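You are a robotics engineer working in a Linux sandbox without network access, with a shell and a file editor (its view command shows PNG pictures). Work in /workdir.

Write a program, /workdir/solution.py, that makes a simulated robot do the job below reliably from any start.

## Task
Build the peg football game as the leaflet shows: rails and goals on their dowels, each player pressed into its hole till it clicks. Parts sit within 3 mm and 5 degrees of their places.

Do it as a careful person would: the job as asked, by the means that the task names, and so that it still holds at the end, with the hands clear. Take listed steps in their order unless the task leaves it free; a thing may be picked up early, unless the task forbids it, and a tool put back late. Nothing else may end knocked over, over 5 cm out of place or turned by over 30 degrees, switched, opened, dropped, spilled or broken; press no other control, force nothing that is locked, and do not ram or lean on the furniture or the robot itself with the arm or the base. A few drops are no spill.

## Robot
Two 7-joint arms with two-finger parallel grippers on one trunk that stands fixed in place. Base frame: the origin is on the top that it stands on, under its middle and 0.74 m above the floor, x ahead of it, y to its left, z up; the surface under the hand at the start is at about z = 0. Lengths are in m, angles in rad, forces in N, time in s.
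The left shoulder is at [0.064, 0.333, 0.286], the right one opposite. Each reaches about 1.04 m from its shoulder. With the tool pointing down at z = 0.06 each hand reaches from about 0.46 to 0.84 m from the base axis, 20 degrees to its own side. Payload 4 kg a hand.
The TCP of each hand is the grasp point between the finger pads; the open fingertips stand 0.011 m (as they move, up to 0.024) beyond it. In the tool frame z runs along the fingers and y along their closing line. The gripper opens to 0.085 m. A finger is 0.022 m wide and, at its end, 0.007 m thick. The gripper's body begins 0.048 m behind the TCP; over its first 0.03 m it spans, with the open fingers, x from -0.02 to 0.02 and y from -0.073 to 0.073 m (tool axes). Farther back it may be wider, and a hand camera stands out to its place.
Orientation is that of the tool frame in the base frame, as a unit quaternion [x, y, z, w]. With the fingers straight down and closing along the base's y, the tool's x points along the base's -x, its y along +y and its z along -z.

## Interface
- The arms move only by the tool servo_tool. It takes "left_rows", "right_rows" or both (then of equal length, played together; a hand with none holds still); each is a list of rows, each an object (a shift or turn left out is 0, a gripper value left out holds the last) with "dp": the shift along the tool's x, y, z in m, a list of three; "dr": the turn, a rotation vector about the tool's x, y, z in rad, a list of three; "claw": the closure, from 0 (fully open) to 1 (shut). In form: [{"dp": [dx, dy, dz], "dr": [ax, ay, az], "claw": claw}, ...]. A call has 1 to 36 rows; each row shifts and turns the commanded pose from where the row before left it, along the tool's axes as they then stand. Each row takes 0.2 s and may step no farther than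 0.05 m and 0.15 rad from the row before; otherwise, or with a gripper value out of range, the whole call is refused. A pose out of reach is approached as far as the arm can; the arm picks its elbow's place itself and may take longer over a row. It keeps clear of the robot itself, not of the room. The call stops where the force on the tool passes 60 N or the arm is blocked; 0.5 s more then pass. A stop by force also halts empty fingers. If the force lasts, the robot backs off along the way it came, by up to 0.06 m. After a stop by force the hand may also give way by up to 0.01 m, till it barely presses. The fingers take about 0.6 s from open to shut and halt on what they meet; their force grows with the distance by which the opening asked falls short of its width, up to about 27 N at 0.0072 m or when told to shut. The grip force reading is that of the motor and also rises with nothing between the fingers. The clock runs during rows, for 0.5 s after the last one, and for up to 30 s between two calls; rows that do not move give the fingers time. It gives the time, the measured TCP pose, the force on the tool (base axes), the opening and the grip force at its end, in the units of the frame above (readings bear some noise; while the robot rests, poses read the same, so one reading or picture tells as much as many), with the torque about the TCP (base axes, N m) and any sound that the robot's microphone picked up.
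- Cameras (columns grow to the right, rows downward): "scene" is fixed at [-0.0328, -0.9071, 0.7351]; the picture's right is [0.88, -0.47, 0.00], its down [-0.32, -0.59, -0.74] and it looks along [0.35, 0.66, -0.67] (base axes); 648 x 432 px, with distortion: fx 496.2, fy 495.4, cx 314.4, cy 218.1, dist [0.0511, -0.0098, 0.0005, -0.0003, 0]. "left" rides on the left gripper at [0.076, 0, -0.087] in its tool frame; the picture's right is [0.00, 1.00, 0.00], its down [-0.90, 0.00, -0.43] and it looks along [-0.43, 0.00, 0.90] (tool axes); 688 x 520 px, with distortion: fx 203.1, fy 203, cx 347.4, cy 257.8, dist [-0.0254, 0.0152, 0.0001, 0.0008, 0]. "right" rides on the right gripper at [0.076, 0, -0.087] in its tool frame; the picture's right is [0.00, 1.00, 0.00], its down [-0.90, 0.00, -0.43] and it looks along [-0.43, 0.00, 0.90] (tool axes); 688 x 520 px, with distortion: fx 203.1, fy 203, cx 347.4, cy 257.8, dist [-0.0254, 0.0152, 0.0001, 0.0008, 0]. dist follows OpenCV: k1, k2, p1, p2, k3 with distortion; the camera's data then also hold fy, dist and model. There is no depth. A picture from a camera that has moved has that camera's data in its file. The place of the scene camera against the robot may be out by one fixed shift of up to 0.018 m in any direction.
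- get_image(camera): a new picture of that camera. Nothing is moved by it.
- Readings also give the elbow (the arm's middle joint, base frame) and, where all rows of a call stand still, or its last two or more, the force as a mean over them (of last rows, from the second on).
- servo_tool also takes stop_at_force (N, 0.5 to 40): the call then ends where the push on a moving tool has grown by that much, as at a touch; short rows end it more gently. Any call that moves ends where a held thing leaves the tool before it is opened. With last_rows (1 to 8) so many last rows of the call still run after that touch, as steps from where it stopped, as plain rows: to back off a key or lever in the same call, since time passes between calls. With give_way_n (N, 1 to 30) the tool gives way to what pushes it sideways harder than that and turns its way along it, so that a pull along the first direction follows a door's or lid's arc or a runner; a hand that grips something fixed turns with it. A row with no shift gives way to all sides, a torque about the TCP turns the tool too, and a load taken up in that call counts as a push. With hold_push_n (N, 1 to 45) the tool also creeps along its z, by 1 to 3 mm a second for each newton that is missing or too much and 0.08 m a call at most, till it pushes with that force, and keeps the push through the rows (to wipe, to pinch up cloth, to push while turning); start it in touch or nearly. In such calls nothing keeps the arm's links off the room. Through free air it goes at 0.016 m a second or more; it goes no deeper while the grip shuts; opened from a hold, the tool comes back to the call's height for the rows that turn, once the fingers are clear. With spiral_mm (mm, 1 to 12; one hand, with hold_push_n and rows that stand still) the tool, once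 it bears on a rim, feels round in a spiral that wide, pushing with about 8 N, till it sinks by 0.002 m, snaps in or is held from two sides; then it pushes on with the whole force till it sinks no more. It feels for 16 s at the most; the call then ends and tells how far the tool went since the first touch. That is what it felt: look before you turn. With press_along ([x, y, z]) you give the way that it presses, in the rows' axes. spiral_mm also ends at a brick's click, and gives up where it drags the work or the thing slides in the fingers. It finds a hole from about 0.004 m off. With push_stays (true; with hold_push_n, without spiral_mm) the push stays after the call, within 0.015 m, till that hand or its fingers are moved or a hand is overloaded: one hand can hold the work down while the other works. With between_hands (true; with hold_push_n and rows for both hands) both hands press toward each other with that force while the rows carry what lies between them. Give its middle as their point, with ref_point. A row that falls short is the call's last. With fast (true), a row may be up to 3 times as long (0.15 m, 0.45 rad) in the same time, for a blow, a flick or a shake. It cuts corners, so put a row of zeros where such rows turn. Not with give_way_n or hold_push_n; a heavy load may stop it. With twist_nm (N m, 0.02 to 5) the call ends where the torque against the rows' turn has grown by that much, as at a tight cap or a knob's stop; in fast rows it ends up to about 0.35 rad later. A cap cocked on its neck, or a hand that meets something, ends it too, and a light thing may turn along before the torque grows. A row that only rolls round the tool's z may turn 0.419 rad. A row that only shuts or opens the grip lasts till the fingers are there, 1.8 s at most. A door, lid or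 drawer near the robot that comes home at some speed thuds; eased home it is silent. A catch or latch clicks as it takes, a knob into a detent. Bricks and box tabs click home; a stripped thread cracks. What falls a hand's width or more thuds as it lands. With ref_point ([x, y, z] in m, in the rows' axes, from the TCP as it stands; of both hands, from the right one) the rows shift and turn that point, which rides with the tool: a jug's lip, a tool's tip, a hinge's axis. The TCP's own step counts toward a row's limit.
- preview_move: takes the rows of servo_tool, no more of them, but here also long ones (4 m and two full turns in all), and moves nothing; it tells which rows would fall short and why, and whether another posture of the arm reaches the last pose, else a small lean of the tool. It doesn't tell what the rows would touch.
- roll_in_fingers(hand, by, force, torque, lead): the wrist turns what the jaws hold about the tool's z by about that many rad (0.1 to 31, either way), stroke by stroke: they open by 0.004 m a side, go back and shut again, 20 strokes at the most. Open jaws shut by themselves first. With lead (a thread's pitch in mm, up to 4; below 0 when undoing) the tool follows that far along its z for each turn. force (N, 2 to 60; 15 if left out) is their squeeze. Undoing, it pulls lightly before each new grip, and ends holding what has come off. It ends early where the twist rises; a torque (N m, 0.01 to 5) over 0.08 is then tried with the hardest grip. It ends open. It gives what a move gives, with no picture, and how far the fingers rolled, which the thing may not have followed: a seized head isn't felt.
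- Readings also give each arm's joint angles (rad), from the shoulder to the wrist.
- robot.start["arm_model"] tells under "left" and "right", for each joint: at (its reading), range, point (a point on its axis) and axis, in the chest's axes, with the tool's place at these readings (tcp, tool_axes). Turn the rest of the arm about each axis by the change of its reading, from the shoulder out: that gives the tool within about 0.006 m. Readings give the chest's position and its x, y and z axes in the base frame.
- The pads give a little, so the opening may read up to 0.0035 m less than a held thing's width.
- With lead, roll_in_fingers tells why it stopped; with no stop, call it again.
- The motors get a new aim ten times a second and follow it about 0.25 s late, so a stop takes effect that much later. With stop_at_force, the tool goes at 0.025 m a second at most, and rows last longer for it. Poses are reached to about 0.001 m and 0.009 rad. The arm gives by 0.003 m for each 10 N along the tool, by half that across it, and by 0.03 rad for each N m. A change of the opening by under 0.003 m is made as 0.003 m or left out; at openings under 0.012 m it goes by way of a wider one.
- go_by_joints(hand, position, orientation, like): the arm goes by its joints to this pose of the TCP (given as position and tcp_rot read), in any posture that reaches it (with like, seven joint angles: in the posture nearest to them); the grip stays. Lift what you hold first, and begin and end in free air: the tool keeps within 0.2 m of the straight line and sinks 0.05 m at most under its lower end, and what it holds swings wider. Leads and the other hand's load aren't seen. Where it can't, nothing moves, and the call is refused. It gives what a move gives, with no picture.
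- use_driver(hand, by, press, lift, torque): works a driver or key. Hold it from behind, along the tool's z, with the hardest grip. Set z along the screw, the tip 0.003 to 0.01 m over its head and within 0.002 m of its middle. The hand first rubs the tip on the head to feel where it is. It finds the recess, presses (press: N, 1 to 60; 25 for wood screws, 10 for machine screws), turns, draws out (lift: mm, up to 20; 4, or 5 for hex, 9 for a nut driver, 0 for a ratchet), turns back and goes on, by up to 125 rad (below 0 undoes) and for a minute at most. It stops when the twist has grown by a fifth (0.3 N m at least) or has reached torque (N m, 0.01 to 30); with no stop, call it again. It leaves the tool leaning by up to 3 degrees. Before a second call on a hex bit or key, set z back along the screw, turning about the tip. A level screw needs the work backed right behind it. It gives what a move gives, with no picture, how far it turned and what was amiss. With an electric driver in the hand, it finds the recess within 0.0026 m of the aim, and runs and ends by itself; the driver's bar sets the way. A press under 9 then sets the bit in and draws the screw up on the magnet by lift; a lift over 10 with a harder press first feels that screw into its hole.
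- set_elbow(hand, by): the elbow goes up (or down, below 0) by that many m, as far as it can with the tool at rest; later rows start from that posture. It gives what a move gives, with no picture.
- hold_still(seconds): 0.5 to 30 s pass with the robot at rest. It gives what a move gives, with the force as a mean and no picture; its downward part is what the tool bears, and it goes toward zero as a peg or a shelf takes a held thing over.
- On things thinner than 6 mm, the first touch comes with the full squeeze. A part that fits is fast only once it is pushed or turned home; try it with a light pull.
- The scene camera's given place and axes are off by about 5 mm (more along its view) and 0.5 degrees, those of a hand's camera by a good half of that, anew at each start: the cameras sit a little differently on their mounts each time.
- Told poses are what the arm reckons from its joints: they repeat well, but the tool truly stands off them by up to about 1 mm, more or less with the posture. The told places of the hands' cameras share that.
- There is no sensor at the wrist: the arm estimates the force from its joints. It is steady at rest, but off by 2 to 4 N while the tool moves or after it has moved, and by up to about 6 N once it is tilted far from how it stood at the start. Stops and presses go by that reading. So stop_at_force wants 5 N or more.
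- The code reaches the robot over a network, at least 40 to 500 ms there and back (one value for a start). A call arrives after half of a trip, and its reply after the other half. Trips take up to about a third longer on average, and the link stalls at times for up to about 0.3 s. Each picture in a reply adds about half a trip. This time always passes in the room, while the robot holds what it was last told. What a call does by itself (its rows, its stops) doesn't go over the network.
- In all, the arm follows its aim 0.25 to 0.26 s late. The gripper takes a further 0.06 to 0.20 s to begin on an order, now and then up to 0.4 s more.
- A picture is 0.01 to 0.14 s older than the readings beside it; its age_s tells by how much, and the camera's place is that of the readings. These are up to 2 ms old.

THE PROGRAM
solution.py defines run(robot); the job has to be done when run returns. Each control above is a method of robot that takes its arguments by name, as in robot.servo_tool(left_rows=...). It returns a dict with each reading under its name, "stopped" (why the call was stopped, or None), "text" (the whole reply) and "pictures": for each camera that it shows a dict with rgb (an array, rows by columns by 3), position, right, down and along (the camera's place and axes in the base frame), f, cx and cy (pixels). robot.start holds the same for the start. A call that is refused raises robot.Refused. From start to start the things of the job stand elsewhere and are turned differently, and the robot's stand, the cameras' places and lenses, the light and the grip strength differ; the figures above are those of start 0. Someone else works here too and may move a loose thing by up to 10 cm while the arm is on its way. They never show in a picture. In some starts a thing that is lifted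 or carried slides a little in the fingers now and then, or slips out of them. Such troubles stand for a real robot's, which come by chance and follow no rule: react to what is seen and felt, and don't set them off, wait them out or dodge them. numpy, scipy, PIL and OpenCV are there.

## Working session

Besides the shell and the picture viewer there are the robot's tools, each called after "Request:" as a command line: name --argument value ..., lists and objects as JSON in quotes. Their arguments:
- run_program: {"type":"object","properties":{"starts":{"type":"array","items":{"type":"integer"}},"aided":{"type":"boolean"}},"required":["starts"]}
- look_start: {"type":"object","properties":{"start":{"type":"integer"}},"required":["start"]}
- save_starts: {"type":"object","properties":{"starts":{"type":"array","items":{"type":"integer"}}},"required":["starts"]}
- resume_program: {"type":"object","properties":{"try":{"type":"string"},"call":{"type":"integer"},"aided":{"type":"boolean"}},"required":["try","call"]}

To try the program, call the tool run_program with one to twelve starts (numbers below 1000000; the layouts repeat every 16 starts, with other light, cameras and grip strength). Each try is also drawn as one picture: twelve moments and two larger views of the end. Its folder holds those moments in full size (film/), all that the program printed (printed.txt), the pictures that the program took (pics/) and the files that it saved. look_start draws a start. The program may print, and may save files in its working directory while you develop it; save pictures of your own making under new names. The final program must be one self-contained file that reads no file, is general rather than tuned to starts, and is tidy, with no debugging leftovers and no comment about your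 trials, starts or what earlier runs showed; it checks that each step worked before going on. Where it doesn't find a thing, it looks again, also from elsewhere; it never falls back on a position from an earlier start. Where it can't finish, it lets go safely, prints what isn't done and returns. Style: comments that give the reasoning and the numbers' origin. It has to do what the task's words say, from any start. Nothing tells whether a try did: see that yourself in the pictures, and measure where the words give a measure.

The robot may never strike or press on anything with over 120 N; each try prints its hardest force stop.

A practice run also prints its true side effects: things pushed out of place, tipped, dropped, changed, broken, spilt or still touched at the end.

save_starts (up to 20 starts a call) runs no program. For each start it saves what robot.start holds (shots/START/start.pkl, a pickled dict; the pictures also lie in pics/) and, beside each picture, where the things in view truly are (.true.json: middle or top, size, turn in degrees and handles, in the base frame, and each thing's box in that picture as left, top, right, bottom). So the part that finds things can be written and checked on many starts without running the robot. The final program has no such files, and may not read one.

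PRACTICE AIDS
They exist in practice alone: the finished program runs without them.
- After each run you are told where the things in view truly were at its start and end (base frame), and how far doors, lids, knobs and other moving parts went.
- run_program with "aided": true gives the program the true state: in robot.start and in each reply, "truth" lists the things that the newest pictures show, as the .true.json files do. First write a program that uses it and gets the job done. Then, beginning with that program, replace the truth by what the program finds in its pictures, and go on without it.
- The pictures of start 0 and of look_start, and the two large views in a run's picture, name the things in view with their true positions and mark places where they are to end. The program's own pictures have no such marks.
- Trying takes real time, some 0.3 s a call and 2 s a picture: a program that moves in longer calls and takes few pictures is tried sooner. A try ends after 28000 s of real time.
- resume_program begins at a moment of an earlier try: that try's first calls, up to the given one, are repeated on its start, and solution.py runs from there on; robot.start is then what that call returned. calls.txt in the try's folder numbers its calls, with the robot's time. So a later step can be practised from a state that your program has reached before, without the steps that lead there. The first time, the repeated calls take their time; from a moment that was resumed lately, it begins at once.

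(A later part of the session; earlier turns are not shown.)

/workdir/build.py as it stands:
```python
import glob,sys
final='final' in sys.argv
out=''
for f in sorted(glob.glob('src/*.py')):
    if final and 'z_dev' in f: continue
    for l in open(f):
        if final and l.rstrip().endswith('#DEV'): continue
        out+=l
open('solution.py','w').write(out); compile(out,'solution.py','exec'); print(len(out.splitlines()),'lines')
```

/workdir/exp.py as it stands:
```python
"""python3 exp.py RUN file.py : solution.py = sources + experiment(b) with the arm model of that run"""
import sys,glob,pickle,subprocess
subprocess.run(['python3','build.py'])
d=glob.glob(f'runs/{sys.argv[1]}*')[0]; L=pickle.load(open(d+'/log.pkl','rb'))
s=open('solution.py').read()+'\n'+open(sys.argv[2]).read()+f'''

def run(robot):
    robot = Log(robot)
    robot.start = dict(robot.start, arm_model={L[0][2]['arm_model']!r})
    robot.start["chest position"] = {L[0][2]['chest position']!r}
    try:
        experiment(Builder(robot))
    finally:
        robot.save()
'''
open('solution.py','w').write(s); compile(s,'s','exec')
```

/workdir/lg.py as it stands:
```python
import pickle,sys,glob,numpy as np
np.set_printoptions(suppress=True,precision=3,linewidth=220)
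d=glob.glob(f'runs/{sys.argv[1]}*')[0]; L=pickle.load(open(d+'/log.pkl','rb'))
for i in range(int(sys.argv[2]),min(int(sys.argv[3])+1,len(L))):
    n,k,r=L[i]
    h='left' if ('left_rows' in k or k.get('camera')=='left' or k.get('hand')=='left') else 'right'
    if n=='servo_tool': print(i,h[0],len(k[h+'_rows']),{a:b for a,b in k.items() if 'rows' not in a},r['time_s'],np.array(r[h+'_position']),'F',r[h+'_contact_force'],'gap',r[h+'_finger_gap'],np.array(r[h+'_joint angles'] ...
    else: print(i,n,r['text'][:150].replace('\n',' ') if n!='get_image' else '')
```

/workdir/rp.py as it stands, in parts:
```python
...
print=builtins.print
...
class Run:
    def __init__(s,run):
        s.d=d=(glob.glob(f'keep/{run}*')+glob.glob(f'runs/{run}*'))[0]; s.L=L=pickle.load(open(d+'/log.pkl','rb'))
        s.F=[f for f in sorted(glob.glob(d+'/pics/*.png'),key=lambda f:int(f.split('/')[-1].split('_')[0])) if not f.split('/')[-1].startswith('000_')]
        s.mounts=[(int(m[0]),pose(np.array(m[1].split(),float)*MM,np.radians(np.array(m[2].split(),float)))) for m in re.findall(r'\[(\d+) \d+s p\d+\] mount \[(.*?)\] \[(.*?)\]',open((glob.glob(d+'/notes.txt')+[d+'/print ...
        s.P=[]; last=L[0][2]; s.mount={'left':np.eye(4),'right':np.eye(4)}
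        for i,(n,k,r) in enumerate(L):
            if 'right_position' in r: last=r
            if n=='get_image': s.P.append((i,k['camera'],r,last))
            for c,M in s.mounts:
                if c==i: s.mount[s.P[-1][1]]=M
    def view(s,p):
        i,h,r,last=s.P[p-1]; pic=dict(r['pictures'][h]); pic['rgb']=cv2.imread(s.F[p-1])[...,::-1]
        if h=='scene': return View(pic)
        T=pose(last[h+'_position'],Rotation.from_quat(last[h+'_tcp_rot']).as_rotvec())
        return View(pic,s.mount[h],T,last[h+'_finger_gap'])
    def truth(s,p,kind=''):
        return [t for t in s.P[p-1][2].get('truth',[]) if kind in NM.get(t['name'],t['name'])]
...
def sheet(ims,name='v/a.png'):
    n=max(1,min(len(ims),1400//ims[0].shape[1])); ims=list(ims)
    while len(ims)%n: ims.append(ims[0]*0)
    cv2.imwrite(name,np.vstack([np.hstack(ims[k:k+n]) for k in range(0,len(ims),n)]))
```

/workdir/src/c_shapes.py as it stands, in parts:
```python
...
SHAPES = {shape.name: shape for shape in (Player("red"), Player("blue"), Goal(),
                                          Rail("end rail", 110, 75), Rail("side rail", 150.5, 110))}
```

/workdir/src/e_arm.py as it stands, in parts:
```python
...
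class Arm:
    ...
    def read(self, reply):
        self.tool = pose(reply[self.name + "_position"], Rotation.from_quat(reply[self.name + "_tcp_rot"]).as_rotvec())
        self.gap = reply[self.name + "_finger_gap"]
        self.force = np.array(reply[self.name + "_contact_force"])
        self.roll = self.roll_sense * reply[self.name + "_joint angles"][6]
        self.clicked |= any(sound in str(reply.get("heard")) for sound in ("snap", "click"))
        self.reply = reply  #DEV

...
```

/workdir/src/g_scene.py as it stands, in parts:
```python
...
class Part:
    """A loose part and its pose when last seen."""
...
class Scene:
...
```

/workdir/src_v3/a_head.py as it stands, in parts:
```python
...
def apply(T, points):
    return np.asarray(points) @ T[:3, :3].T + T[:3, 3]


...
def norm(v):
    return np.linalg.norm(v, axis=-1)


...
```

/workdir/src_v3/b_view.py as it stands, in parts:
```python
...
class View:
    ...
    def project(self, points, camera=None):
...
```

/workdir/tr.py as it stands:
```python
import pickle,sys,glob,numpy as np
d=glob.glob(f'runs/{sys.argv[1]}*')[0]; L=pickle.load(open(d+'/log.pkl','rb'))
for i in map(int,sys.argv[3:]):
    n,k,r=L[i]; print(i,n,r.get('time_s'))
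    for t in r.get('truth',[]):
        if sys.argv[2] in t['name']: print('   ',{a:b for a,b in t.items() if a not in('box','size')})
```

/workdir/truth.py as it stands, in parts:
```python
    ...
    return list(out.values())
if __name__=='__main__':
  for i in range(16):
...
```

Request:
run_program --starts '[0,1,2,3,4,5,6,7,9,10,11,13]' --aided true

```text
start 0: the program ran to its end; ended at 521 s after 455 calls; force stops 0; side effects: none; picture: runs/016_start0/film.png
truly, at the start (base frame, m): football board middle [0.323, -0.206, 0.016], turned 98.0 degrees; long side rail middle [0.33, 0.182, 0.014], turned 0.0 degrees; short end rail middle [0.33, 0.085, 0.014], turned 0.0 degrees; goal middle [0.377, -0.51, 0.024], turned 0.0 degrees; long side rail middle [0.33, 0.134, 0.014], turned 0.0 degrees; short end rail middle [0.33, 0.033, 0.014], turned 0.0 degrees; goal middle [0.437, -0.51, 0.024], turned 0.0 degrees; red player middle [0.315, -0.588, 0.026], turned -90.0 degrees; red player middle [0.26, -0.588, 0.026], turned -90.0 degrees; red player middle [0.205, -0.536, 0.026], turned -90.0 degrees; red player middle [0.315, -0.536, 0.026], turned -90.0 degrees; red player middle [0.205, -0.432, 0.026], turned -90.0 degrees; red player middle [0.205, -0.484, 0.026], turned -90.0 degrees; blue player middle [0.26, -0.432, 0.026], turned -90.0 degrees; blue player middle [0.26, -0.536, 0.026], turned -90.0 degrees; blue player middle [0.315, -0.484, 0.026], turned -90.0 degrees
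truly, at the end (base frame, m): 
[219] fill: the blue player next to it is not where it was
[258] fill: the right hand was stopped: stopped in row 6 (right hand): the held thing left the tool; the commanded pose is now the measured one
[390] drop: the end rail is not where it was
[454] drop: the right hand was stopped: stopped in row 4 (right hand): the held thing left the tool; the commanded pose is now the measured one

start 1: the program ran to its end; ended at 614 s after 512 calls; force stops 0; side effects: none; picture: runs/016_start1/film.png
truly, at the start (base frame, m): football board middle [0.316, -0.202, 0.016], turned -97.0 degrees; long side rail middle [0.33, 0.182, 0.014], turned 0.0 degrees; short end rail middle [0.33, 0.085, 0.014], turned 0.0 degrees; goal middle [0.377, -0.51, 0.024], turned 0.0 degrees; long side rail middle [0.33, 0.134, 0.014], turned 0.0 degrees; short end rail middle [0.33, 0.033, 0.014], turned 0.0 degrees; goal middle [0.437, -0.51, 0.024], turned 0.0 degrees; red player middle [0.315, -0.588, 0.026], turned -90.0 degrees; red player middle [0.26, -0.588, 0.026], turned -90.0 degrees; red player middle [0.205, -0.536, 0.026], turned -90.0 degrees; red player middle [0.315, -0.536, 0.026], turned -90.0 degrees; red player middle [0.205, -0.432, 0.026], turned -90.0 degrees; red player middle [0.205, -0.484, 0.026], turned -90.0 degrees; blue player middle [0.26, -0.432, 0.026], turned -90.0 degrees; blue player middle [0.26, -0.536, 0.026], turned -90.0 degrees; blue player middle [0.315, -0.484, 0.026], turned -90.0 degrees
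truly, at the end (base frame, m): football board middle [0.315, -0.202, 0.016], turned -97.0 degrees; long side rail middle [0.358, 0.013, 0.024], turned 33.0 degrees; short end rail middle [0.31, -0.2, 0.028], turned -8.0 degrees; goal middle [0.331, -0.065, 0.041], turned 83.0 degrees; long side rail middle [0.215, 0.046, 0.017], turned 30.0 degrees; short end rail middle [0.329, -0.017, 0.01], turned -3.0 degrees; goal middle [0.406, -0.474, 0.024], turned 59.0 degrees; red player middle [0.328, -0.098, 0.032], turned -7.0 degrees; red player middle [0.32, -0.158, 0.042], turned -8.0 degrees; red player middle [0.268, -0.131, 0.033], turned 6.0 degrees; red player middle [0.377, -0.144, 0.033], turned 4.0 degrees; red player middle [0.362, -0.273, 0.033], turned -50.0 degrees; red player middle [0.258, -0.216, 0.033], turned -22.0 degrees; blue player middle [0.263, -0.173, 0.04], turned -12.0 degrees; blue player middle [0.303, -0.306, 0.033], turned -37.0 degrees; blue player middle [0.327, -0.479, 0.022], turned -167.0 degrees

start 2: the program ran to its end; ended at 571 s after 498 calls; force stops 0; side effects: none; picture: runs/016_start2/film.png
truly, at the start (base frame, m): football board middle [0.304, -0.194, 0.016], turned -89.0 degrees; long side rail middle [0.312, 0.176, 0.014], turned -2.0 degrees; short end rail middle [0.309, 0.08, 0.014], turned -2.0 degrees; goal middle [0.375, -0.513, 0.024], turned -1.0 degrees; long side rail middle [0.31, 0.128, 0.014], turned -2.0 degrees; short end rail middle [0.307, 0.027, 0.014], turned -2.0 degrees; goal middle [0.435, -0.513, 0.024], turned -1.0 degrees; red player middle [0.311, -0.59, 0.026], turned -91.0 degrees; red player middle [0.256, -0.589, 0.026], turned -91.0 degrees; red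 player middle [0.202, -0.537, 0.026], turned -91.0 degrees; red player middle [0.312, -0.538, 0.026], turned -91.0 degrees; red player middle [0.203, -0.433, 0.026], turned -91.0 degrees; red player middle [0.203, -0.485, 0.026], turned -91.0 degrees; blue player middle [0.258, -0.433, 0.026], turned -91.0 degrees; blue player middle [0.257, -0.537, 0.026], turned -91.0 degrees; blue player middle [0.313, -0.486, 0.026], turned -91.0 degrees
truly, at the end (base frame, m): football board middle [0.303, -0.194, 0.016], turned -89.0 degrees; long side rail middle [0.374, -0.072, 0.031], turned 53.0 degrees; short end rail middle [0.308, 0.069, 0.014], turned -1.0 degrees; goal middle [0.352, -0.198, 0.044], turned 83.0 degrees; long side rail middle [0.306, 0.035, 0.026], turned 24.0 degrees; short end rail middle [0.305, -0.352, 0.031], turned 1.0 degrees; goal middle [0.345, -0.412, 0.025], turned -112.0 degrees; red player middle [0.302, -0.089, 0.033], turned 0.0 degrees; red player middle [0.324, -0.377, 0.007], turned 41.0 degrees; red player middle [0.248, -0.13, 0.033], turned 14.0 degrees; red player middle [0.358, -0.129, 0.033], turned -15.0 degrees; red player middle [0.359, -0.258, 0.034], turned -60.0 degrees; red player middle [0.249, -0.215, 0.033], turned -16.0 degrees; blue player middle [0.3, -0.391, 0.007], turned -132.0 degrees; blue player middle [0.249, -0.26, 0.033], turned -45.0 degrees; blue player middle [0.341, -0.257, 0.029], turned -10.0 degrees

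start 3: the program ran to its end; ended at 534 s after 458 calls; force stops 0; side effects: none; picture: runs/016_start3/film.png
truly, at the start (base frame, m): football board middle [0.283, -0.214, 0.016], turned -87.0 degrees; long side rail middle [0.31, 0.174, 0.014], turned 3.0 degrees; short end rail middle [0.295, 0.058, 0.014], turned 2.0 degrees; goal middle [0.377, -0.51, 0.024], turned 0.0 degrees; long side rail middle [0.312, 0.126, 0.014], turned 3.0 degrees; short end rail middle [0.317, 0.025, 0.014], turned 3.0 degrees; goal middle [0.437, -0.51, 0.024], turned 0.0 degrees; red player middle [0.315, -0.588, 0.026], turned -90.0 degrees; red player middle [0.26, -0.588, 0.026], turned -90.0 degrees; red player middle [0.205, -0.536, 0.026], turned -90.0 degrees; red player middle [0.315, -0.536, 0.026], turned -90.0 degrees; red player middle [0.205, -0.432, 0.026], turned -90.0 degrees; red player middle [0.205, -0.484, 0.026], turned -90.0 degrees; blue player middle [0.26, -0.432, 0.026], turned -90.0 degrees; blue player middle [0.26, -0.536, 0.026], turned -90.0 degrees; blue player middle [0.315, -0.484, 0.026], turned -90.0 degrees
truly, at the end (base frame, m): football board middle [0.283, -0.214, 0.016], turned -87.0 degrees; long side rail middle [0.31, 0.173, 0.014], turned 2.0 degrees; short end rail middle [0.323, 0.081, 0.014], turned -5.0 degrees; goal middle [0.407, -0.462, 0.024], turned 2.0 degrees; long side rail middle [0.288, 0.068, 0.049], turned -14.0 degrees; short end rail middle [0.296, 0.018, 0.033], turned -118.0 degrees; goal middle [0.362, -0.536, 0.021], turned -157.0 degrees; red player middle [0.276, -0.109, 0.034], turned 2.0 degrees; red player middle [0.269, -0.497, 0.036], turned -72.0 degrees; red player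 middle [0.225, -0.152, 0.032], turned 18.0 degrees; red player middle [0.334, -0.146, 0.032], turned -12.0 degrees; red player middle [0.341, -0.276, 0.034], turned -41.0 degrees; red player middle [0.229, -0.237, 0.033], turned -12.0 degrees; blue player middle [0.227, -0.197, 0.042], turned -3.0 degrees; blue player middle [0.289, -0.319, 0.033], turned -42.0 degrees; blue player middle [0.306, -0.296, 0.042], turned -42.0 degrees
[307] fill: the blue player moved
[335] fill: the goal is not where it was
[396] drop: the end rail cannot be reached: the fingers met something

start 4: the program ran to its end; ended at 808 s after 493 calls; force stops 0; side effects: none; picture: runs/016_start4/film.png
truly, at the start (base frame, m): football board middle [0.339, -0.199, 0.016], turned -87.0 degrees; long side rail middle [0.33, 0.182, 0.014], turned 0.0 degrees; short end rail middle [0.33, 0.085, 0.014], turned 0.0 degrees; goal middle [0.377, -0.51, 0.024], turned 0.0 degrees; long side rail middle [0.33, 0.134, 0.014], turned 0.0 degrees; short end rail middle [0.33, 0.033, 0.014], turned 0.0 degrees; goal middle [0.437, -0.51, 0.024], turned 0.0 degrees; red player middle [0.315, -0.588, 0.026], turned -90.0 degrees; red player middle [0.26, -0.588, 0.026], turned -90.0 degrees; red player middle [0.205, -0.536, 0.026], turned -90.0 degrees; red player middle [0.315, -0.536, 0.026], turned -90.0 degrees; red player middle [0.205, -0.432, 0.026], turned -90.0 degrees; red player middle [0.205, -0.484, 0.026], turned -90.0 degrees; blue player middle [0.26, -0.432, 0.026], turned -90.0 degrees; blue player middle [0.26, -0.536, 0.026], turned -90.0 degrees; blue player middle [0.315, -0.484, 0.026], turned -90.0 degrees
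truly, at the end (base frame, m): football board middle [0.338, -0.199, 0.016], turned -87.0 degrees; long side rail middle [0.394, 0.036, 0.034], turned 33.0 degrees; short end rail middle [0.329, 0.022, 0.014], turned 2.0 degrees; goal middle [0.338, -0.02, 0.02], turned -82.0 degrees; long side rail middle [0.322, 0.128, 0.011], turned 8.0 degrees; short end rail middle [0.348, -0.356, 0.031], turned 3.0 degrees; goal middle [0.434, -0.509, 0.024], turned 0.0 degrees; red player middle [0.333, -0.094, 0.033], turned -11.0 degrees; red player middle [0.39, -0.131, 0.033], turned 3.0 degrees; red player middle [0.28, -0.137, 0.034], turned 18.0 degrees; red player middle [0.315, -0.382, 0.007], turned 48.0 degrees; red player middle [0.397, -0.26, 0.033], turned 32.0 degrees; red player middle [0.285, -0.222, 0.033], turned -26.0 degrees; blue player middle [0.393, -0.175, 0.033], turned -11.0 degrees; blue player middle [0.287, -0.267, 0.033], turned -41.0 degrees; blue player middle [0.296, -0.386, 0.008], turned -141.0 degrees

start 5: the program ran to its end; ended at 618 s after 529 calls; force stops 0; side effects: none; picture: runs/016_start5/film.png
truly, at the start (base frame, m): football board middle [0.295, -0.162, 0.016], turned -176.0 degrees; long side rail middle [0.325, 0.18, 0.014], turned -2.0 degrees; short end rail middle [0.322, 0.083, 0.014], turned -2.0 degrees; goal middle [0.377, -0.497, 0.024], turned -1.0 degrees; long side rail middle [0.323, 0.132, 0.014], turned -2.0 degrees; short end rail middle [0.32, 0.031, 0.014], turned -2.0 degrees; goal middle [0.437, -0.497, 0.024], turned -1.0 degrees; red player middle [0.314, -0.574, 0.026], turned -91.0 degrees; red player middle [0.259, -0.574, 0.026], turned -91.0 degrees; red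 player middle [0.205, -0.521, 0.026], turned -91.0 degrees; red player middle [0.315, -0.522, 0.026], turned -91.0 degrees; red player middle [0.206, -0.417, 0.026], turned -91.0 degrees; red player middle [0.205, -0.469, 0.026], turned -91.0 degrees; blue player middle [0.261, -0.418, 0.026], turned -91.0 degrees; blue player middle [0.26, -0.522, 0.026], turned -91.0 degrees; blue player middle [0.315, -0.47, 0.026], turned -91.0 degrees
truly, at the end (base frame, m): football board middle [0.295, -0.162, 0.016], turned -176.0 degrees; long side rail middle [0.31, 0.084, 0.018], turned 1.0 degrees; short end rail middle [0.137, -0.172, 0.031], turned 93.0 degrees; goal middle [0.432, -0.153, 0.041], turned 4.0 degrees; long side rail middle [0.323, 0.055, 0.025], turned 4.0 degrees; short end rail middle [0.338, 0.033, 0.011], turned -6.0 degrees; goal middle [0.35, -0.403, 0.02], turned 33.0 degrees; red player middle [0.4, -0.155, 0.033], turned -13.0 degrees; red player middle [0.363, -0.212, 0.033], turned -26.0 degrees; red player middle [0.356, -0.103, 0.033], turned 2.0 degrees; red player middle [0.373, -0.342, 0.008], turned -168.0 degrees; red player middle [0.234, -0.221, 0.033], turned -27.0 degrees; red player middle [0.271, -0.108, 0.033], turned 3.0 degrees; blue player middle [0.288, -0.427, 0.022], turned 11.0 degrees; blue player middle [0.258, -0.524, 0.022], turned -27.0 degrees; blue player middle [0.227, -0.11, 0.034], turned -9.0 degrees

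start 6: the program ran to its end; ended at 608 s after 486 calls; force stops 0; side effects: none; picture: runs/016_start6/film.png
truly, at the start (base frame, m): football board middle [0.326, -0.203, 0.016], turned -89.0 degrees; long side rail middle [0.297, 0.184, 0.014], turned 4.0 degrees; short end rail middle [0.304, 0.088, 0.014], turned 4.0 degrees; goal middle [0.376, -0.504, 0.024], turned -2.0 degrees; long side rail middle [0.301, 0.137, 0.014], turned 4.0 degrees; short end rail middle [0.308, 0.036, 0.014], turned 4.0 degrees; goal middle [0.436, -0.507, 0.024], turned -2.0 degrees; red player middle [0.311, -0.58, 0.026], turned -92.0 degrees; red player middle [0.256, -0.578, 0.026], turned -92.0 degrees; red player middle [0.203, -0.524, 0.026], turned -92.0 degrees; red player middle [0.313, -0.528, 0.026], turned -92.0 degrees; red player middle [0.207, -0.42, 0.026], turned -92.0 degrees; red player middle [0.205, -0.472, 0.026], turned -92.0 degrees; blue player middle [0.262, -0.422, 0.026], turned -92.0 degrees; blue player middle [0.258, -0.526, 0.026], turned -92.0 degrees; blue player middle [0.315, -0.476, 0.026], turned -92.0 degrees
truly, at the end (base frame, m): football board middle [0.325, -0.203, 0.016], turned -89.0 degrees; long side rail middle [0.358, 0.03, 0.031], turned 45.0 degrees; short end rail middle [0.312, 0.021, 0.014], turned 2.0 degrees; goal middle [0.322, -0.066, 0.041], turned 91.0 degrees; long side rail middle [0.295, 0.108, 0.014], turned 11.0 degrees; short end rail middle [0.329, -0.361, 0.031], turned 2.0 degrees; goal middle [0.433, -0.508, 0.024], turned 0.0 degrees; red player middle [0.323, -0.098, 0.033], turned -1.0 degrees; red player middle [0.27, -0.447, 0.022], turned -14.0 degrees; red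 player middle [0.269, -0.14, 0.033], turned 14.0 degrees; red player middle [0.379, -0.137, 0.033], turned -20.0 degrees; red player middle [0.382, -0.267, 0.034], turned 15.0 degrees; red player middle [0.271, -0.225, 0.033], turned -20.0 degrees; blue player middle [0.255, -0.386, 0.008], turned 80.0 degrees; blue player middle [0.291, -0.459, 0.022], turned 115.0 degrees; blue player middle [0.329, -0.308, 0.033], turned -56.0 degrees
[299] fill: the blue player cannot be reached: the fingers met something

start 7: the program ran to its end; ended at 675 s after 460 calls; force stops 0; side effects: none; picture: runs/016_start7/film.png
truly, at the start (base frame, m): football board middle [0.287, -0.199, 0.016], turned 77.0 degrees; long side rail middle [0.33, 0.182, 0.014], turned 0.0 degrees; short end rail middle [0.33, 0.085, 0.014], turned 0.0 degrees; goal middle [0.377, -0.51, 0.024], turned 0.0 degrees; long side rail middle [0.33, 0.134, 0.014], turned 0.0 degrees; short end rail middle [0.33, 0.033, 0.014], turned 0.0 degrees; goal middle [0.437, -0.51, 0.024], turned 0.0 degrees; red player middle [0.315, -0.588, 0.026], turned -90.0 degrees; red player middle [0.26, -0.588, 0.026], turned -90.0 degrees; red player middle [0.205, -0.536, 0.026], turned -90.0 degrees; red player middle [0.315, -0.536, 0.026], turned -90.0 degrees; red player middle [0.205, -0.432, 0.026], turned -90.0 degrees; red player middle [0.205, -0.484, 0.026], turned -90.0 degrees; blue player middle [0.26, -0.432, 0.026], turned -90.0 degrees; blue player middle [0.26, -0.536, 0.026], turned -90.0 degrees; blue player middle [0.315, -0.484, 0.026], turned -90.0 degrees
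truly, at the end (base frame, m): football board middle [0.286, -0.199, 0.016], turned 77.0 degrees; long side rail middle [0.192, -0.178, 0.031], turned 74.0 degrees; short end rail middle [0.329, 0.089, 0.014], turned 2.0 degrees; goal middle [0.365, -0.443, 0.029], turned 18.0 degrees; long side rail middle [0.334, 0.052, 0.011], turned 10.0 degrees; short end rail middle [0.322, -0.045, 0.031], turned -13.0 degrees; goal middle [0.437, -0.51, 0.024], turned 0.0 degrees; red player middle [0.263, -0.301, 0.033], turned -43.0 degrees; red player middle [0.345, -0.192, 0.033], turned -13.0 degrees; red player middle [0.295, -0.3, 0.029], turned 5.0 degrees; red player middle [0.325, -0.275, 0.033], turned -27.0 degrees; red player middle [0.248, -0.123, 0.033], turned -12.0 degrees; red player middle [0.218, -0.25, 0.033], turned -14.0 degrees; blue player middle [0.336, -0.231, 0.042], turned -21.0 degrees; blue player middle [0.346, -0.276, 0.029], turned -46.0 degrees; blue player middle [0.355, -0.148, 0.033], turned -27.0 degrees
[329] drop: the goal faces the other way

start 9: the program ran to its end; ended at 689 s after 497 calls; force stops 0; side effects: none; picture: runs/016_start9/film.png
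truly, at the start (base frame, m): football board middle [0.282, -0.153, 0.016], turned 172.0 degrees; long side rail middle [0.33, 0.182, 0.014], turned 0.0 degrees; short end rail middle [0.372, 0.085, 0.014], turned -1.0 degrees; goal middle [0.377, -0.51, 0.024], turned 0.0 degrees; long side rail middle [0.33, 0.134, 0.014], turned 0.0 degrees; short end rail middle [0.33, 0.033, 0.014], turned 0.0 degrees; goal middle [0.437, -0.51, 0.024], turned 0.0 degrees; red player middle [0.315, -0.588, 0.026], turned -90.0 degrees; red player middle [0.26, -0.588, 0.026], turned -90.0 degrees; red player middle [0.205, -0.536, 0.026], turned -90.0 degrees; red player middle [0.315, -0.536, 0.026], turned -90.0 degrees; red player middle [0.205, -0.432, 0.026], turned -90.0 degrees; red player middle [0.205, -0.484, 0.026], turned -90.0 degrees; blue player middle [0.26, -0.432, 0.026], turned -90.0 degrees; blue player middle [0.26, -0.536, 0.026], turned -90.0 degrees; blue player middle [0.315, -0.484, 0.026], turned -90.0 degrees
truly, at the end (base frame, m): football board middle [0.282, -0.153, 0.016], turned 172.0 degrees; long side rail middle [0.329, 0.182, 0.014], turned 0.0 degrees; short end rail middle [0.418, -0.003, 0.018], turned 7.0 degrees; goal middle [0.418, -0.173, 0.041], turned -8.0 degrees; long side rail middle [0.299, -0.033, 0.02], turned -9.0 degrees; short end rail middle [0.136, -0.141, 0.036], turned 82.0 degrees; goal middle [0.385, -0.449, 0.028], turned 29.0 degrees; red player middle [0.386, -0.168, 0.034], turned -24.0 degrees; red player middle [0.278, -0.488, 0.022], turned 160.0 degrees; red player middle [0.354, -0.108, 0.033], turned 5.0 degrees; red player middle [0.339, -0.217, 0.034], turned -24.0 degrees; red player middle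 [0.21, -0.198, 0.034], turned -23.0 degrees; red player middle [0.27, -0.095, 0.033], turned 6.0 degrees; blue player middle [0.255, -0.204, 0.033], turned -23.0 degrees; blue player middle [0.322, -0.228, 0.029], turned 23.0 degrees; blue player middle [0.321, -0.481, 0.028], turned -86.0 degrees
[246] fill: the blue player is not where it was
[342] drop: the blue player cannot be reached: the fingers met something

start 10: the program ran to its end; ended at 626 s after 506 calls; force stops 0; side effects: none; picture: runs/016_start10/film.png
truly, at the start (base frame, m): football board middle [0.256, 0.038, 0.016], turned -2.0 degrees; long side rail middle [0.305, 0.47, 0.014], turned -4.0 degrees; short end rail middle [0.298, 0.373, 0.014], turned -4.0 degrees; goal middle [0.377, -0.21, 0.024], turned 0.0 degrees; long side rail middle [0.301, 0.422, 0.014], turned -4.0 degrees; short end rail middle [0.294, 0.321, 0.014], turned -4.0 degrees; goal middle [0.437, -0.21, 0.024], turned 0.0 degrees; red player middle [0.315, -0.288, 0.026], turned -90.0 degrees; red player middle [0.26, -0.288, 0.026], turned -90.0 degrees; red player middle [0.205, -0.236, 0.026], turned -90.0 degrees; red player middle [0.315, -0.236, 0.026], turned -90.0 degrees; red player middle [0.205, -0.132, 0.026], turned -90.0 degrees; red player middle [0.205, -0.184, 0.026], turned -90.0 degrees; blue player middle [0.26, -0.132, 0.026], turned -90.0 degrees; blue player middle [0.26, -0.236, 0.026], turned -90.0 degrees; blue player middle [0.315, -0.184, 0.026], turned -90.0 degrees
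truly, at the end (base frame, m): football board middle [0.256, 0.036, 0.016], turned -2.0 degrees; long side rail middle [0.264, 0.053, 0.052], turned -2.0 degrees; short end rail middle [0.297, 0.373, 0.014], turned -4.0 degrees; goal middle [0.118, 0.042, 0.041], turned 178.0 degrees; long side rail middle [0.301, 0.42, 0.014], turned -4.0 degrees; short end rail middle [0.24, 0.232, 0.007], turned -24.0 degrees; goal middle [0.436, -0.211, 0.024], turned -1.0 degrees; red player middle [0.194, 0.094, 0.033], turned -29.0 degrees; red player middle [0.274, -0.019, 0.034], turned -46.0 degrees; red player middle [0.324, 0.089, 0.033], turned -78.0 degrees; red player middle [0.151, 0.041, 0.033], turned -30.0 degrees; red player middle [0.167, -0.045, 0.029], turned -71.0 degrees; red player middle [0.189, -0.016, 0.033], turned -62.0 degrees; blue player middle [0.26, -0.133, 0.026], turned -91.0 degrees; blue player middle [0.24, 0.093, 0.033], turned -80.0 degrees; blue player middle [0.361, 0.032, 0.033], turned -63.0 degrees

start 11: the program ran to its end; ended at 691 s after 621 calls; force stops 0; side effects: none; picture: runs/016_start11/film.png
truly, at the start (base frame, m): football board middle [0.261, 0.076, 0.016], turned -179.0 degrees; long side rail middle [0.296, 0.488, 0.014], turned 0.0 degrees; short end rail middle [0.296, 0.392, 0.014], turned 0.0 degrees; goal middle [0.377, -0.21, 0.024], turned 0.0 degrees; long side rail middle [0.296, 0.44, 0.014], turned 0.0 degrees; short end rail middle [0.296, 0.339, 0.014], turned 0.0 degrees; goal middle [0.437, -0.21, 0.024], turned 0.0 degrees; red player middle [0.315, -0.288, 0.026], turned -90.0 degrees; red player middle [0.26, -0.288, 0.026], turned -90.0 degrees; red player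 middle [0.205, -0.236, 0.026], turned -90.0 degrees; red player middle [0.315, -0.236, 0.026], turned -90.0 degrees; red player middle [0.205, -0.132, 0.026], turned -90.0 degrees; red player middle [0.205, -0.184, 0.026], turned -90.0 degrees; blue player middle [0.26, -0.132, 0.026], turned -90.0 degrees; blue player middle [0.26, -0.236, 0.026], turned -90.0 degrees; blue player middle [0.315, -0.184, 0.026], turned -90.0 degrees
truly, at the end (base frame, m): football board middle [0.261, 0.076, 0.016], turned -179.0 degrees; long side rail middle [0.329, 0.308, 0.036], turned 2.0 degrees; short end rail middle [0.355, 0.252, 0.026], turned 44.0 degrees; goal middle [0.475, 0.079, 0.011], turned -1.0 degrees; long side rail middle [0.307, 0.407, 0.018], turned 0.0 degrees; short end rail middle [0.103, 0.073, 0.031], turned -89.0 degrees; goal middle [0.435, -0.21, 0.024], turned 1.0 degrees; red player middle [0.327, 0.023, 0.033], turned -57.0 degrees; red player middle [0.24, 0.131, 0.033], turned -27.0 degrees; red player middle [0.197, 0.02, 0.033], turned -46.0 degrees; red player middle [0.366, 0.079, 0.033], turned -56.0 degrees; red player middle [0.259, -0.063, 0.008], turned -88.0 degrees; red player middle [0.325, 0.133, 0.033], turned -73.0 degrees; blue player middle [0.185, -0.086, 0.008], turned -112.0 degrees; blue player middle [0.283, 0.022, 0.033], turned -75.0 degrees; blue player middle [0.156, 0.073, 0.033], turned -46.0 degrees

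start 13: the program ran to its end; ended at 729 s after 455 calls; force stops 0; side effects: none; picture: runs/016_start13/film.png
truly, at the start (base frame, m): football board middle [0.287, -0.194, 0.016], turned -92.0 degrees; long side rail middle [0.33, 0.182, 0.014], turned 0.0 degrees; short end rail middle [0.33, 0.085, 0.014], turned 0.0 degrees; goal middle [0.377, -0.502, 0.024], turned 1.0 degrees; long side rail middle [0.33, 0.134, 0.014], turned 0.0 degrees; short end rail middle [0.33, 0.033, 0.014], turned 0.0 degrees; goal middle [0.437, -0.501, 0.024], turned 1.0 degrees; red player middle [0.317, -0.581, 0.026], turned -89.0 degrees; red player middle [0.262, -0.583, 0.026], turned -89.0 degrees; red player middle [0.205, -0.532, 0.026], turned -89.0 degrees; red player middle [0.315, -0.529, 0.026], turned -89.0 degrees; red player middle [0.203, -0.428, 0.026], turned -89.0 degrees; red player middle [0.204, -0.48, 0.026], turned -89.0 degrees; blue player middle [0.258, -0.427, 0.026], turned -89.0 degrees; blue player middle [0.26, -0.531, 0.026], turned -89.0 degrees; blue player middle [0.314, -0.477, 0.026], turned -89.0 degrees
truly, at the end (base frame, m): football board middle [0.287, -0.194, 0.016], turned -92.0 degrees; long side rail middle [0.332, 0.184, 0.014], turned -1.0 degrees; short end rail middle [0.307, -0.365, 0.031], turned 31.0 degrees; goal middle [0.291, -0.056, 0.041], turned 88.0 degrees; long side rail middle [0.163, -0.153, 0.025], turned 58.0 degrees; short end rail middle [0.309, -0.013, 0.007], turned -2.0 degrees; goal middle [0.4, -0.469, 0.024], turned 61.0 degrees; red player middle [0.29, -0.089, 0.033], turned 0.0 degrees; red player middle [0.344, -0.13, 0.033], turned -15.0 degrees; red player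 middle [0.234, -0.127, 0.033], turned 14.0 degrees; red player middle [0.291, -0.505, 0.022], turned -32.0 degrees; red player middle [0.341, -0.26, 0.033], turned -45.0 degrees; red player middle [0.232, -0.212, 0.034], turned -15.0 degrees; blue player middle [0.291, -0.191, 0.029], turned -1.0 degrees; blue player middle [0.26, -0.531, 0.026], turned -89.0 degrees; blue player middle [0.314, -0.478, 0.026], turned -90.0 degrees
[196] fill: the blue player cannot be reached: the fingers met something
[227] drop: the blue player cannot be reached: the fingers met something
```

```bash
cd /workdir && ls runs | tail -13 && ls runs/016_start1/pics | wc -l && mkdir -p keep && for d in runs/016_*; do b=$(basename $d); mkdir -p keep/$b; cp $d/log.pkl $d/notes.txt keep/$b/; cp -r $d/pics keep/$b/; done; du -sh keep; grep -c CASE keep/016*/notes.txt; grep -h "##" keep/016*/notes.txt | cut -c1-150
```

```text
015_start51
016_start0
016_start1
016_start10
016_start11
016_start13
016_start2
016_start3
016_start4
016_start5
016_start6
016_start7
016_start9
234
1.8G	keep
keep/016_start0/notes.txt:6
keep/016_start1/notes.txt:8
keep/016_start10/notes.txt:8
keep/016_start11/notes.txt:8
keep/016_start13/notes.txt:7
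keep/016_start2/notes.txt:8
keep/016_start3/notes.txt:7
keep/016_start4/notes.txt:8
keep/016_start5/notes.txt:8
keep/016_start6/notes.txt:8
keep/016_start7/notes.txt:7
keep/016_start9/notes.txt:7
[219 258s p47] ## fill: the blue player next to it is not where it was
[258 300s p57] ## fill: the right hand was stopped: stopped in row 6 (right hand): the held thing left the tool; the commanded pose is now the measure
[390 450s p85] ## drop: the end rail is not where it was
[454 516s p102] ## drop: the right hand was stopped: stopped in row 4 (right hand): the held thing left the tool; the commanded pose is now the measur
[196 323s p45] ## fill: the blue player cannot be reached: the fingers met something
[227 368s p52] ## drop: the blue player cannot be reached: the fingers met something
[307 358s p68] ## fill: the blue player moved
[335 388s p76] ## fill: the goal is not where it was
[396 459s p92] ## drop: the end rail cannot be reached: the fingers met something
[299 377s p68] ## fill: the blue player cannot be reached: the fingers met something
[329 485s p78] ## drop: the goal faces the other way
[246 352s p50] ## fill: the blue player is not where it was
[342 471s p69] ## drop: the blue player cannot be reached: the fingers met something
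```

```bash
cd /workdir && cat > cases.py <<'E'
exec(open('rp.py').read())
import ast
def load_cases(pattern='016'):
    out=[]
    for d in sorted(glob.glob(f'keep/{pattern}*'),key=lambda d:int(d.split('start')[1])):
        R=Run(d[5:]+'/../'+d[5:]) if 0 else Run.__new__(Run); Run.__init__(R,d[5:]+'/')
        for l in open(d+'/notes.txt'):
            if 'CASE' in l:
                name,ps,spot,u,board,filled,loose=ast.literal_eval(l.split('CASE ',1)[1].replace('np.float64',''))
                # truth: the thing of that name nearest to the hand when it was let go
                i=R.P[ps[0]-1][0] if ps else None
                cand=[t for p in ps for t in R.truth(p,name)]
                sc=Scene(); sc.board=np.array(board)
                for k in filled: sc.places[k].filled=True
                sc.loose=[Part(SHAPES[n],np.array(T)) for n,T in loose]
                known=[apply(sc.board,p.seat[:3,3]) for p in sc.places if p.filled and p.shape.name==name]+[q.T[:3,3] for q in sc.loose if q.shape.name==name]
                cand=[t for t in cand if all(norm(np.array(t['centre'])[:2]-k[:2])>0.006 for k in known)]
                t=min(cand,key=lambda t:norm(np.array(t['centre'])[:2]-spot[:2])) if cand else None
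                out.append(dict(R=R,run=d[5:],name=name,ps=ps,spot=np.array(spot),u=u,scene=sc,t=t,cand=cand))
    return out
if __name__=='__main__':
    C=load_cases()
    for k,c in enumerate(C):
        t=c['t']; print(k,c['run'][4:],c['name'],c['ps'],c['u'],t and (t['centre'],t['yaw'],t['tilt'],round(norm(np.array(t['centre'])[:2]-c['spot'][:2])*1000)))
E
python3 cases.py
```

```text
Traceback (most recent call last):
  File "/workdir/cases.py", line 22, in <module>
    C=load_cases()
  File "/workdir/cases.py", line 6, in load_cases
    R=Run(d[5:]+'/../'+d[5:]) if 0 else Run.__new__(Run); Run.__init__(R,d[5:]+'/')
                                                          ~~~~~~~~~~~~^^^^^^^^^^^^^
  File "<string>", line 8, in __init__
NotADirectoryError: [Errno 20] Not a directory: 'keep/016_start0/notes.txt/log.pkl'
```

```bash
cd /workdir && sed -i "s|s.d=d=(glob.glob(f'keep/{run}\*')+glob.glob(f'runs/{run}\*'))\[0\]|s.d=d=(glob.glob(f'keep/{run}')+glob.glob(f'runs/{run}')+glob.glob(f'keep/{run}*')+glob.glob(f'runs/{run}*'))[0]|" rp.py && sed -i "s|R=Run(d\[5:\]+'/../'.*|R=Run(d[5:])|" cases.py && sed -i "s|d=glob.glob(f'runs/{sys.argv\[1\]}\*')\[0\]|d=(glob.glob(f'runs/{sys.argv[1]}')+glob.glob(f'runs/{sys.argv[1]}*'))[0]|" lg.py tr.py exp.py && python3 cases.py
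```

```text
0 start0 red player [24, 25, 26] 0.36 ([0.356, -0.489, 0.012], -142.0, 90, 88)
1 start0 blue player [51, 52, 53] 0.7 ([0.298, -0.246, 0.029], 46.0, 90, 20)
2 start0 blue player [69, 70, 71] 0.2 ([0.315, -0.485, 0.026], -77.0, 0, 0)
3 start0 goal [81, 82, 83] 0.04 ([0.437, -0.511, 0.024], 0.0, 0, 0)
4 start0 end rail [90, 91, 92] 0.32 None
5 start0 side rail [97, 98, 99] 0.14 None
6 start1 red player [25, 26, 27] 0.9 ([0.321, -0.158, 0.042], -8.0, 1, 1)
7 start1 blue player [56, 57, 58] 0.13 ([0.327, -0.479, 0.022], -167.0, 90, 14)
8 start1 blue player [73, 74, 75] 0.9 ([0.262, -0.175, 0.041], -12.0, 2, 1)
9 start1 goal [84, 85, 86] 0.28 ([0.406, -0.474, 0.024], 59.0, 0, 7)
10 start1 end rail [91, 92, 93] 0.32 ([0.329, -0.017, 0.01], -3.0, 0, 10)
11 start1 end rail [98, 99, 100] 0.32 ([0.31, -0.2, 0.028], -8.0, 90, 44)
12 start1 side rail [105, 106, 107] 0.53 ([0.215, 0.046, 0.017], 30.0, 91, 111)
13 start1 side rail [112, 113, 114] 0.64 ([0.358, 0.013, 0.024], 33.0, 96, 125)
14 start2 red player [28, 29, 30] 0.36 ([0.309, -0.385, 0.008], -150.0, 90, 18)
15 start2 blue player [59, 60, 61] 0.23 ([0.341, -0.257, 0.029], -10.0, 90, 41)
16 start2 blue player [76, 77, 78] 0.53 ([0.308, -0.382, 0.007], -131.0, 90, 53)
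17 start2 goal [82, 83, 84] 0.43 ([0.347, -0.195, 0.044], 69.0, 37, 35)
18 start2 goal [88, 89, 90] 0.43 ([0.345, -0.412, 0.025], -112.0, 90, 21)
19 start2 end rail [101, 102, 103] 0.01 ([0.308, 0.068, 0.014], -1.0, 0, 10)
20 start2 side rail [108, 109, 110] 0.2 ([0.306, 0.035, 0.026], 24.0, 99, 30)
21 start2 side rail [115, 116, 117] 0.35 ([0.374, -0.072, 0.031], 53.0, 0, 32)
22 start3 red player [26, 27, 28] 0.81 ([0.269, -0.497, 0.036], -72.0, 0, 55)
23 start3 blue player [58, 59, 60] 0.66 ([0.306, -0.296, 0.042], -42.0, 0, 8)
24 start3 blue player [72, 73, 74] 0.97 ([0.228, -0.197, 0.042], -3.0, 1, 2)
25 start3 goal [81, 82, 83] 0.24 ([0.407, -0.462, 0.024], 2.0, 0, 10)
26 start3 end rail [88, 89, 90] 0.3 ([0.28, -0.007, 0.033], -107.0, 179, 23)
27 start3 side rail [101, 102, 103] 0.66 ([0.288, 0.067, 0.049], -13.0, 11, 1)
28 start3 side rail [108, 109, 110] 0.13 ([0.31, 0.173, 0.014], 2.0, 0, 1)
29 start4 red player [24, 25, 26] 0.79 ([0.308, -0.388, 0.007], -137.0, 90, 32)
30 start4 blue player [55, 56, 57] 0.78 ([0.296, -0.386, 0.008], -141.0, 90, 40)
31 start4 blue player [71, 72, 73] 0.13 ([0.296, -0.386, 0.008], -141.0, 90, 104)
32 start4 goal [77, 78, 79] 0.99 ([0.337, -0.016, 0.02], -89.0, 180, 45)
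33 start4 goal [83, 84, 85] 0.05 ([0.434, -0.509, 0.024], 0.0, 0, 2)
34 start4 end rail [96, 97, 98] 0.72 ([0.329, 0.022, 0.014], 2.0, 0, 1)
35 start4 side rail [103, 104, 105] 0.62 ([0.322, 0.128, 0.011], 8.0, 90, 19)
36 start4 side rail [110, 111, 112] 0.58 ([0.394, 0.036, 0.034], 33.0, 93, 29)
37 start5 red player [26, 27, 28] 0.67 ([0.334, -0.245, 0.042], -26.0, 0, 50)
38 start5 blue player [57, 58, 59] 0.46 ([0.258, -0.524, 0.022], -27.0, 90, 29)
39 start5 blue player [74, 75, 76] 0.31 ([0.288, -0.427, 0.022], 11.0, 90, 35)
40 start5 goal [85, 86, 87] 0.51 ([0.35, -0.403, 0.02], 33.0, 69, 6)
41 start5 end rail [92, 93, 94] 0.75 ([0.338, 0.033, 0.011], -6.0, 90, 20)
42 start5 end rail [103, 104, 105] 0.94 ([0.137, -0.172, 0.031], 93.0, 0, 2)
43 start5 side rail [110, 111, 112] 0.55 ([0.31, 0.083, 0.018], 1.0, 2, 41)
44 start5 side rail [117, 118, 119] 0.61 ([0.323, 0.055, 0.025], 4.0, 20, 82)
45 start6 red player [28, 29, 30] 0.79 ([0.27, -0.447, 0.022], -3.0, 90, 71)
46 start6 blue player [59, 60, 61] 0.78 ([0.296, -0.457, 0.022], 122.0, 90, 27)
47 start6 blue player [72, 73, 74] 0.13 ([0.255, -0.386, 0.008], 80.0, 90, 36)
48 start6 goal [78, 79, 80] 0.99 ([0.322, -0.065, 0.041], 91.0, 0, 2)
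49 start6 goal [84, 85, 86] 0.05 ([0.433, -0.508, 0.024], 0.0, 0, 2)
50 start6 end rail [97, 98, 99] 0.72 ([0.312, 0.021, 0.014], 3.0, 0, 0)
51 start6 side rail [104, 105, 106] 0.62 ([0.295, 0.108, 0.014], 11.0, 0, 0)
52 start6 side rail [111, 112, 113] 0.58 ([0.357, 0.034, 0.03], 34.0, 83, 12)
53 start7 red player [26, 27, 28] 0.69 ([0.296, -0.3, 0.029], 6.0, 90, 10)
54 start7 blue player [57, 58, 59] 0.29 ([0.346, -0.276, 0.029], -46.0, 90, 32)
55 start7 blue player [73, 74, 75] 0.88 ([0.336, -0.231, 0.042], -21.0, 1, 1)
56 start7 goal [82, 83, 84] 0.34 ([0.365, -0.443, 0.029], 18.0, 6, 7)
57 start7 end rail [95, 96, 97] 0.08 ([0.33, 0.086, 0.014], 0.0, 0, 0)
58 start7 side rail [102, 103, 104] 0.67 ([0.334, 0.052, 0.011], 10.0, 90, 135)
59 start7 side rail [109, 110, 111] 0.96 ([0.192, -0.178, 0.031], 74.0, 0, 8)
60 start9 red player [25, 26, 27] 0.71 ([0.278, -0.488, 0.022], 160.0, 90, 23)
61 start9 blue player [54, 55, 56] 0.4 ([0.322, -0.228, 0.029], 26.0, 90, 33)
62 start9 goal [79, 80, 81] 0.44 ([0.385, -0.449, 0.028], 29.0, 5, 22)
63 start9 end rail [86, 87, 88] 0.73 ([0.412, 0.007, 0.019], 15.0, 90, 54)
64 start9 end rail [93, 94, 95] 0.88 ([0.136, -0.141, 0.036], 82.0, 52, 16)
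65 start9 side rail [100, 101, 102] 0.25 ([0.299, -0.033, 0.02], -9.0, 39, 17)
66 start9 side rail [107, 108, 109] 0.05 ([0.329, 0.182, 0.014], 0.0, 0, 0)
67 start10 red player [28, 29, 30] 0.37 ([0.167, -0.045, 0.029], -71.0, 90, 66)
68 start10 blue player [59, 60, 61] 0.14 ([0.26, -0.133, 0.026], -91.0, 0, 0)
69 start10 blue player [75, 76, 77] 0.63 ([0.26, -0.133, 0.026], -91.0, 0, 42)
70 start10 goal [87, 88, 89] 0.2 ([0.436, -0.211, 0.024], -1.0, 0, 1)
71 start10 end rail [94, 95, 96] 0.63 ([0.24, 0.232, 0.007], -24.0, 90, 71)
72 start10 end rail [101, 102, 103] 0.19 ([0.297, 0.373, 0.014], -4.0, 0, 1)
73 start10 side rail [108, 109, 110] 0.55 ([0.264, 0.053, 0.052], -2.0, 8, 45)
74 start10 side rail [115, 116, 117] 0.17 ([0.301, 0.42, 0.014], -4.0, 0, 0)
75 start11 red player [30, 31, 32] 0.79 ([0.259, -0.067, 0.008], -88.0, 90, 21)
76 start11 blue player [64, 65, 66] 0.78 ([0.185, -0.086, 0.008], -112.0, 90, 64)
77 start11 blue player [81, 82, 83] 0.13 ([0.185, -0.086, 0.008], -112.0, 90, 203)
78 start11 goal [87, 88, 89] 0.99 ([0.475, 0.079, 0.011], -1.0, 90, 76)
79 start11 goal [93, 94, 95] 0.05 ([0.435, -0.21, 0.024], 1.0, 0, 1)
80 start11 end rail [106, 107, 108] 0.72 ([0.355, 0.252, 0.026], 44.0, 4, 29)
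81 start11 side rail [113, 114, 115] 0.62 ([0.307, 0.407, 0.018], 0.0, 2, 0)
82 start11 side rail [120, 121, 122] 0.58 ([0.329, 0.308, 0.036], 2.0, 11, 71)
83 start13 red player [26, 27, 28] 0.71 ([0.288, -0.506, 0.022], -28.0, 90, 75)
84 start13 blue player [66, 67, 68] 0.4 ([0.291, -0.191, 0.029], -1.0, 90, 48)
85 start13 goal [77, 78, 79] 0.44 ([0.4, -0.469, 0.024], 61.0, 0, 2)
86 start13 end rail [84, 85, 86] 0.73 ([0.309, -0.013, 0.007], -2.0, 90, 11)
87 start13 end rail [91, 92, 93] 0.88 ([0.307, -0.365, 0.031], 31.0, 90, 29)
88 start13 side rail [98, 99, 100] 0.25 ([0.163, -0.153, 0.025], 58.0, 100, 42)
89 start13 side rail [105, 106, 107] 0.05 ([0.332, 0.184, 0.014], -1.0, 0, 1)
```

```bash
cd /workdir && cat > t8.py <<'E'
exec(open('cases.py').read().split("if __name__")[0])
C=load_cases(); kind=sys.argv[1]; half=int(sys.argv[2]); sc=float(sys.argv[3]); ims=[]
for k,c in enumerate(C):
    if kind in c['name'] and c['t'] and (kind!='rail' or c['t']['tilt']>1 or c['t']['centre'][2]>0.016):
        v=c['R'].view(c['ps'][0]); p=v.project(np.array(c['t']['centre']))
        im=cv2.getRectSubPix(v.rgb,(2*half+1,2*half+1),(float(p[0]),float(p[1]))); im=cv2.resize(im,None,fx=sc,fy=sc,interpolation=cv2.INTER_CUBIC).clip(0,255).astype(np.uint8)[...,::-1].copy()
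        cv2.putText(im,f"{k} t{c['t']['tilt']}",(3,14),0,0.5,(0,255,255),1); ims.append(im)
sheet(ims,f'v/{kind}.png')
E
python3 t8.py player 49 2; python3 t8.py goal 69 2;  python3 t8.py rail 139 1
```

```text
(no output)
```

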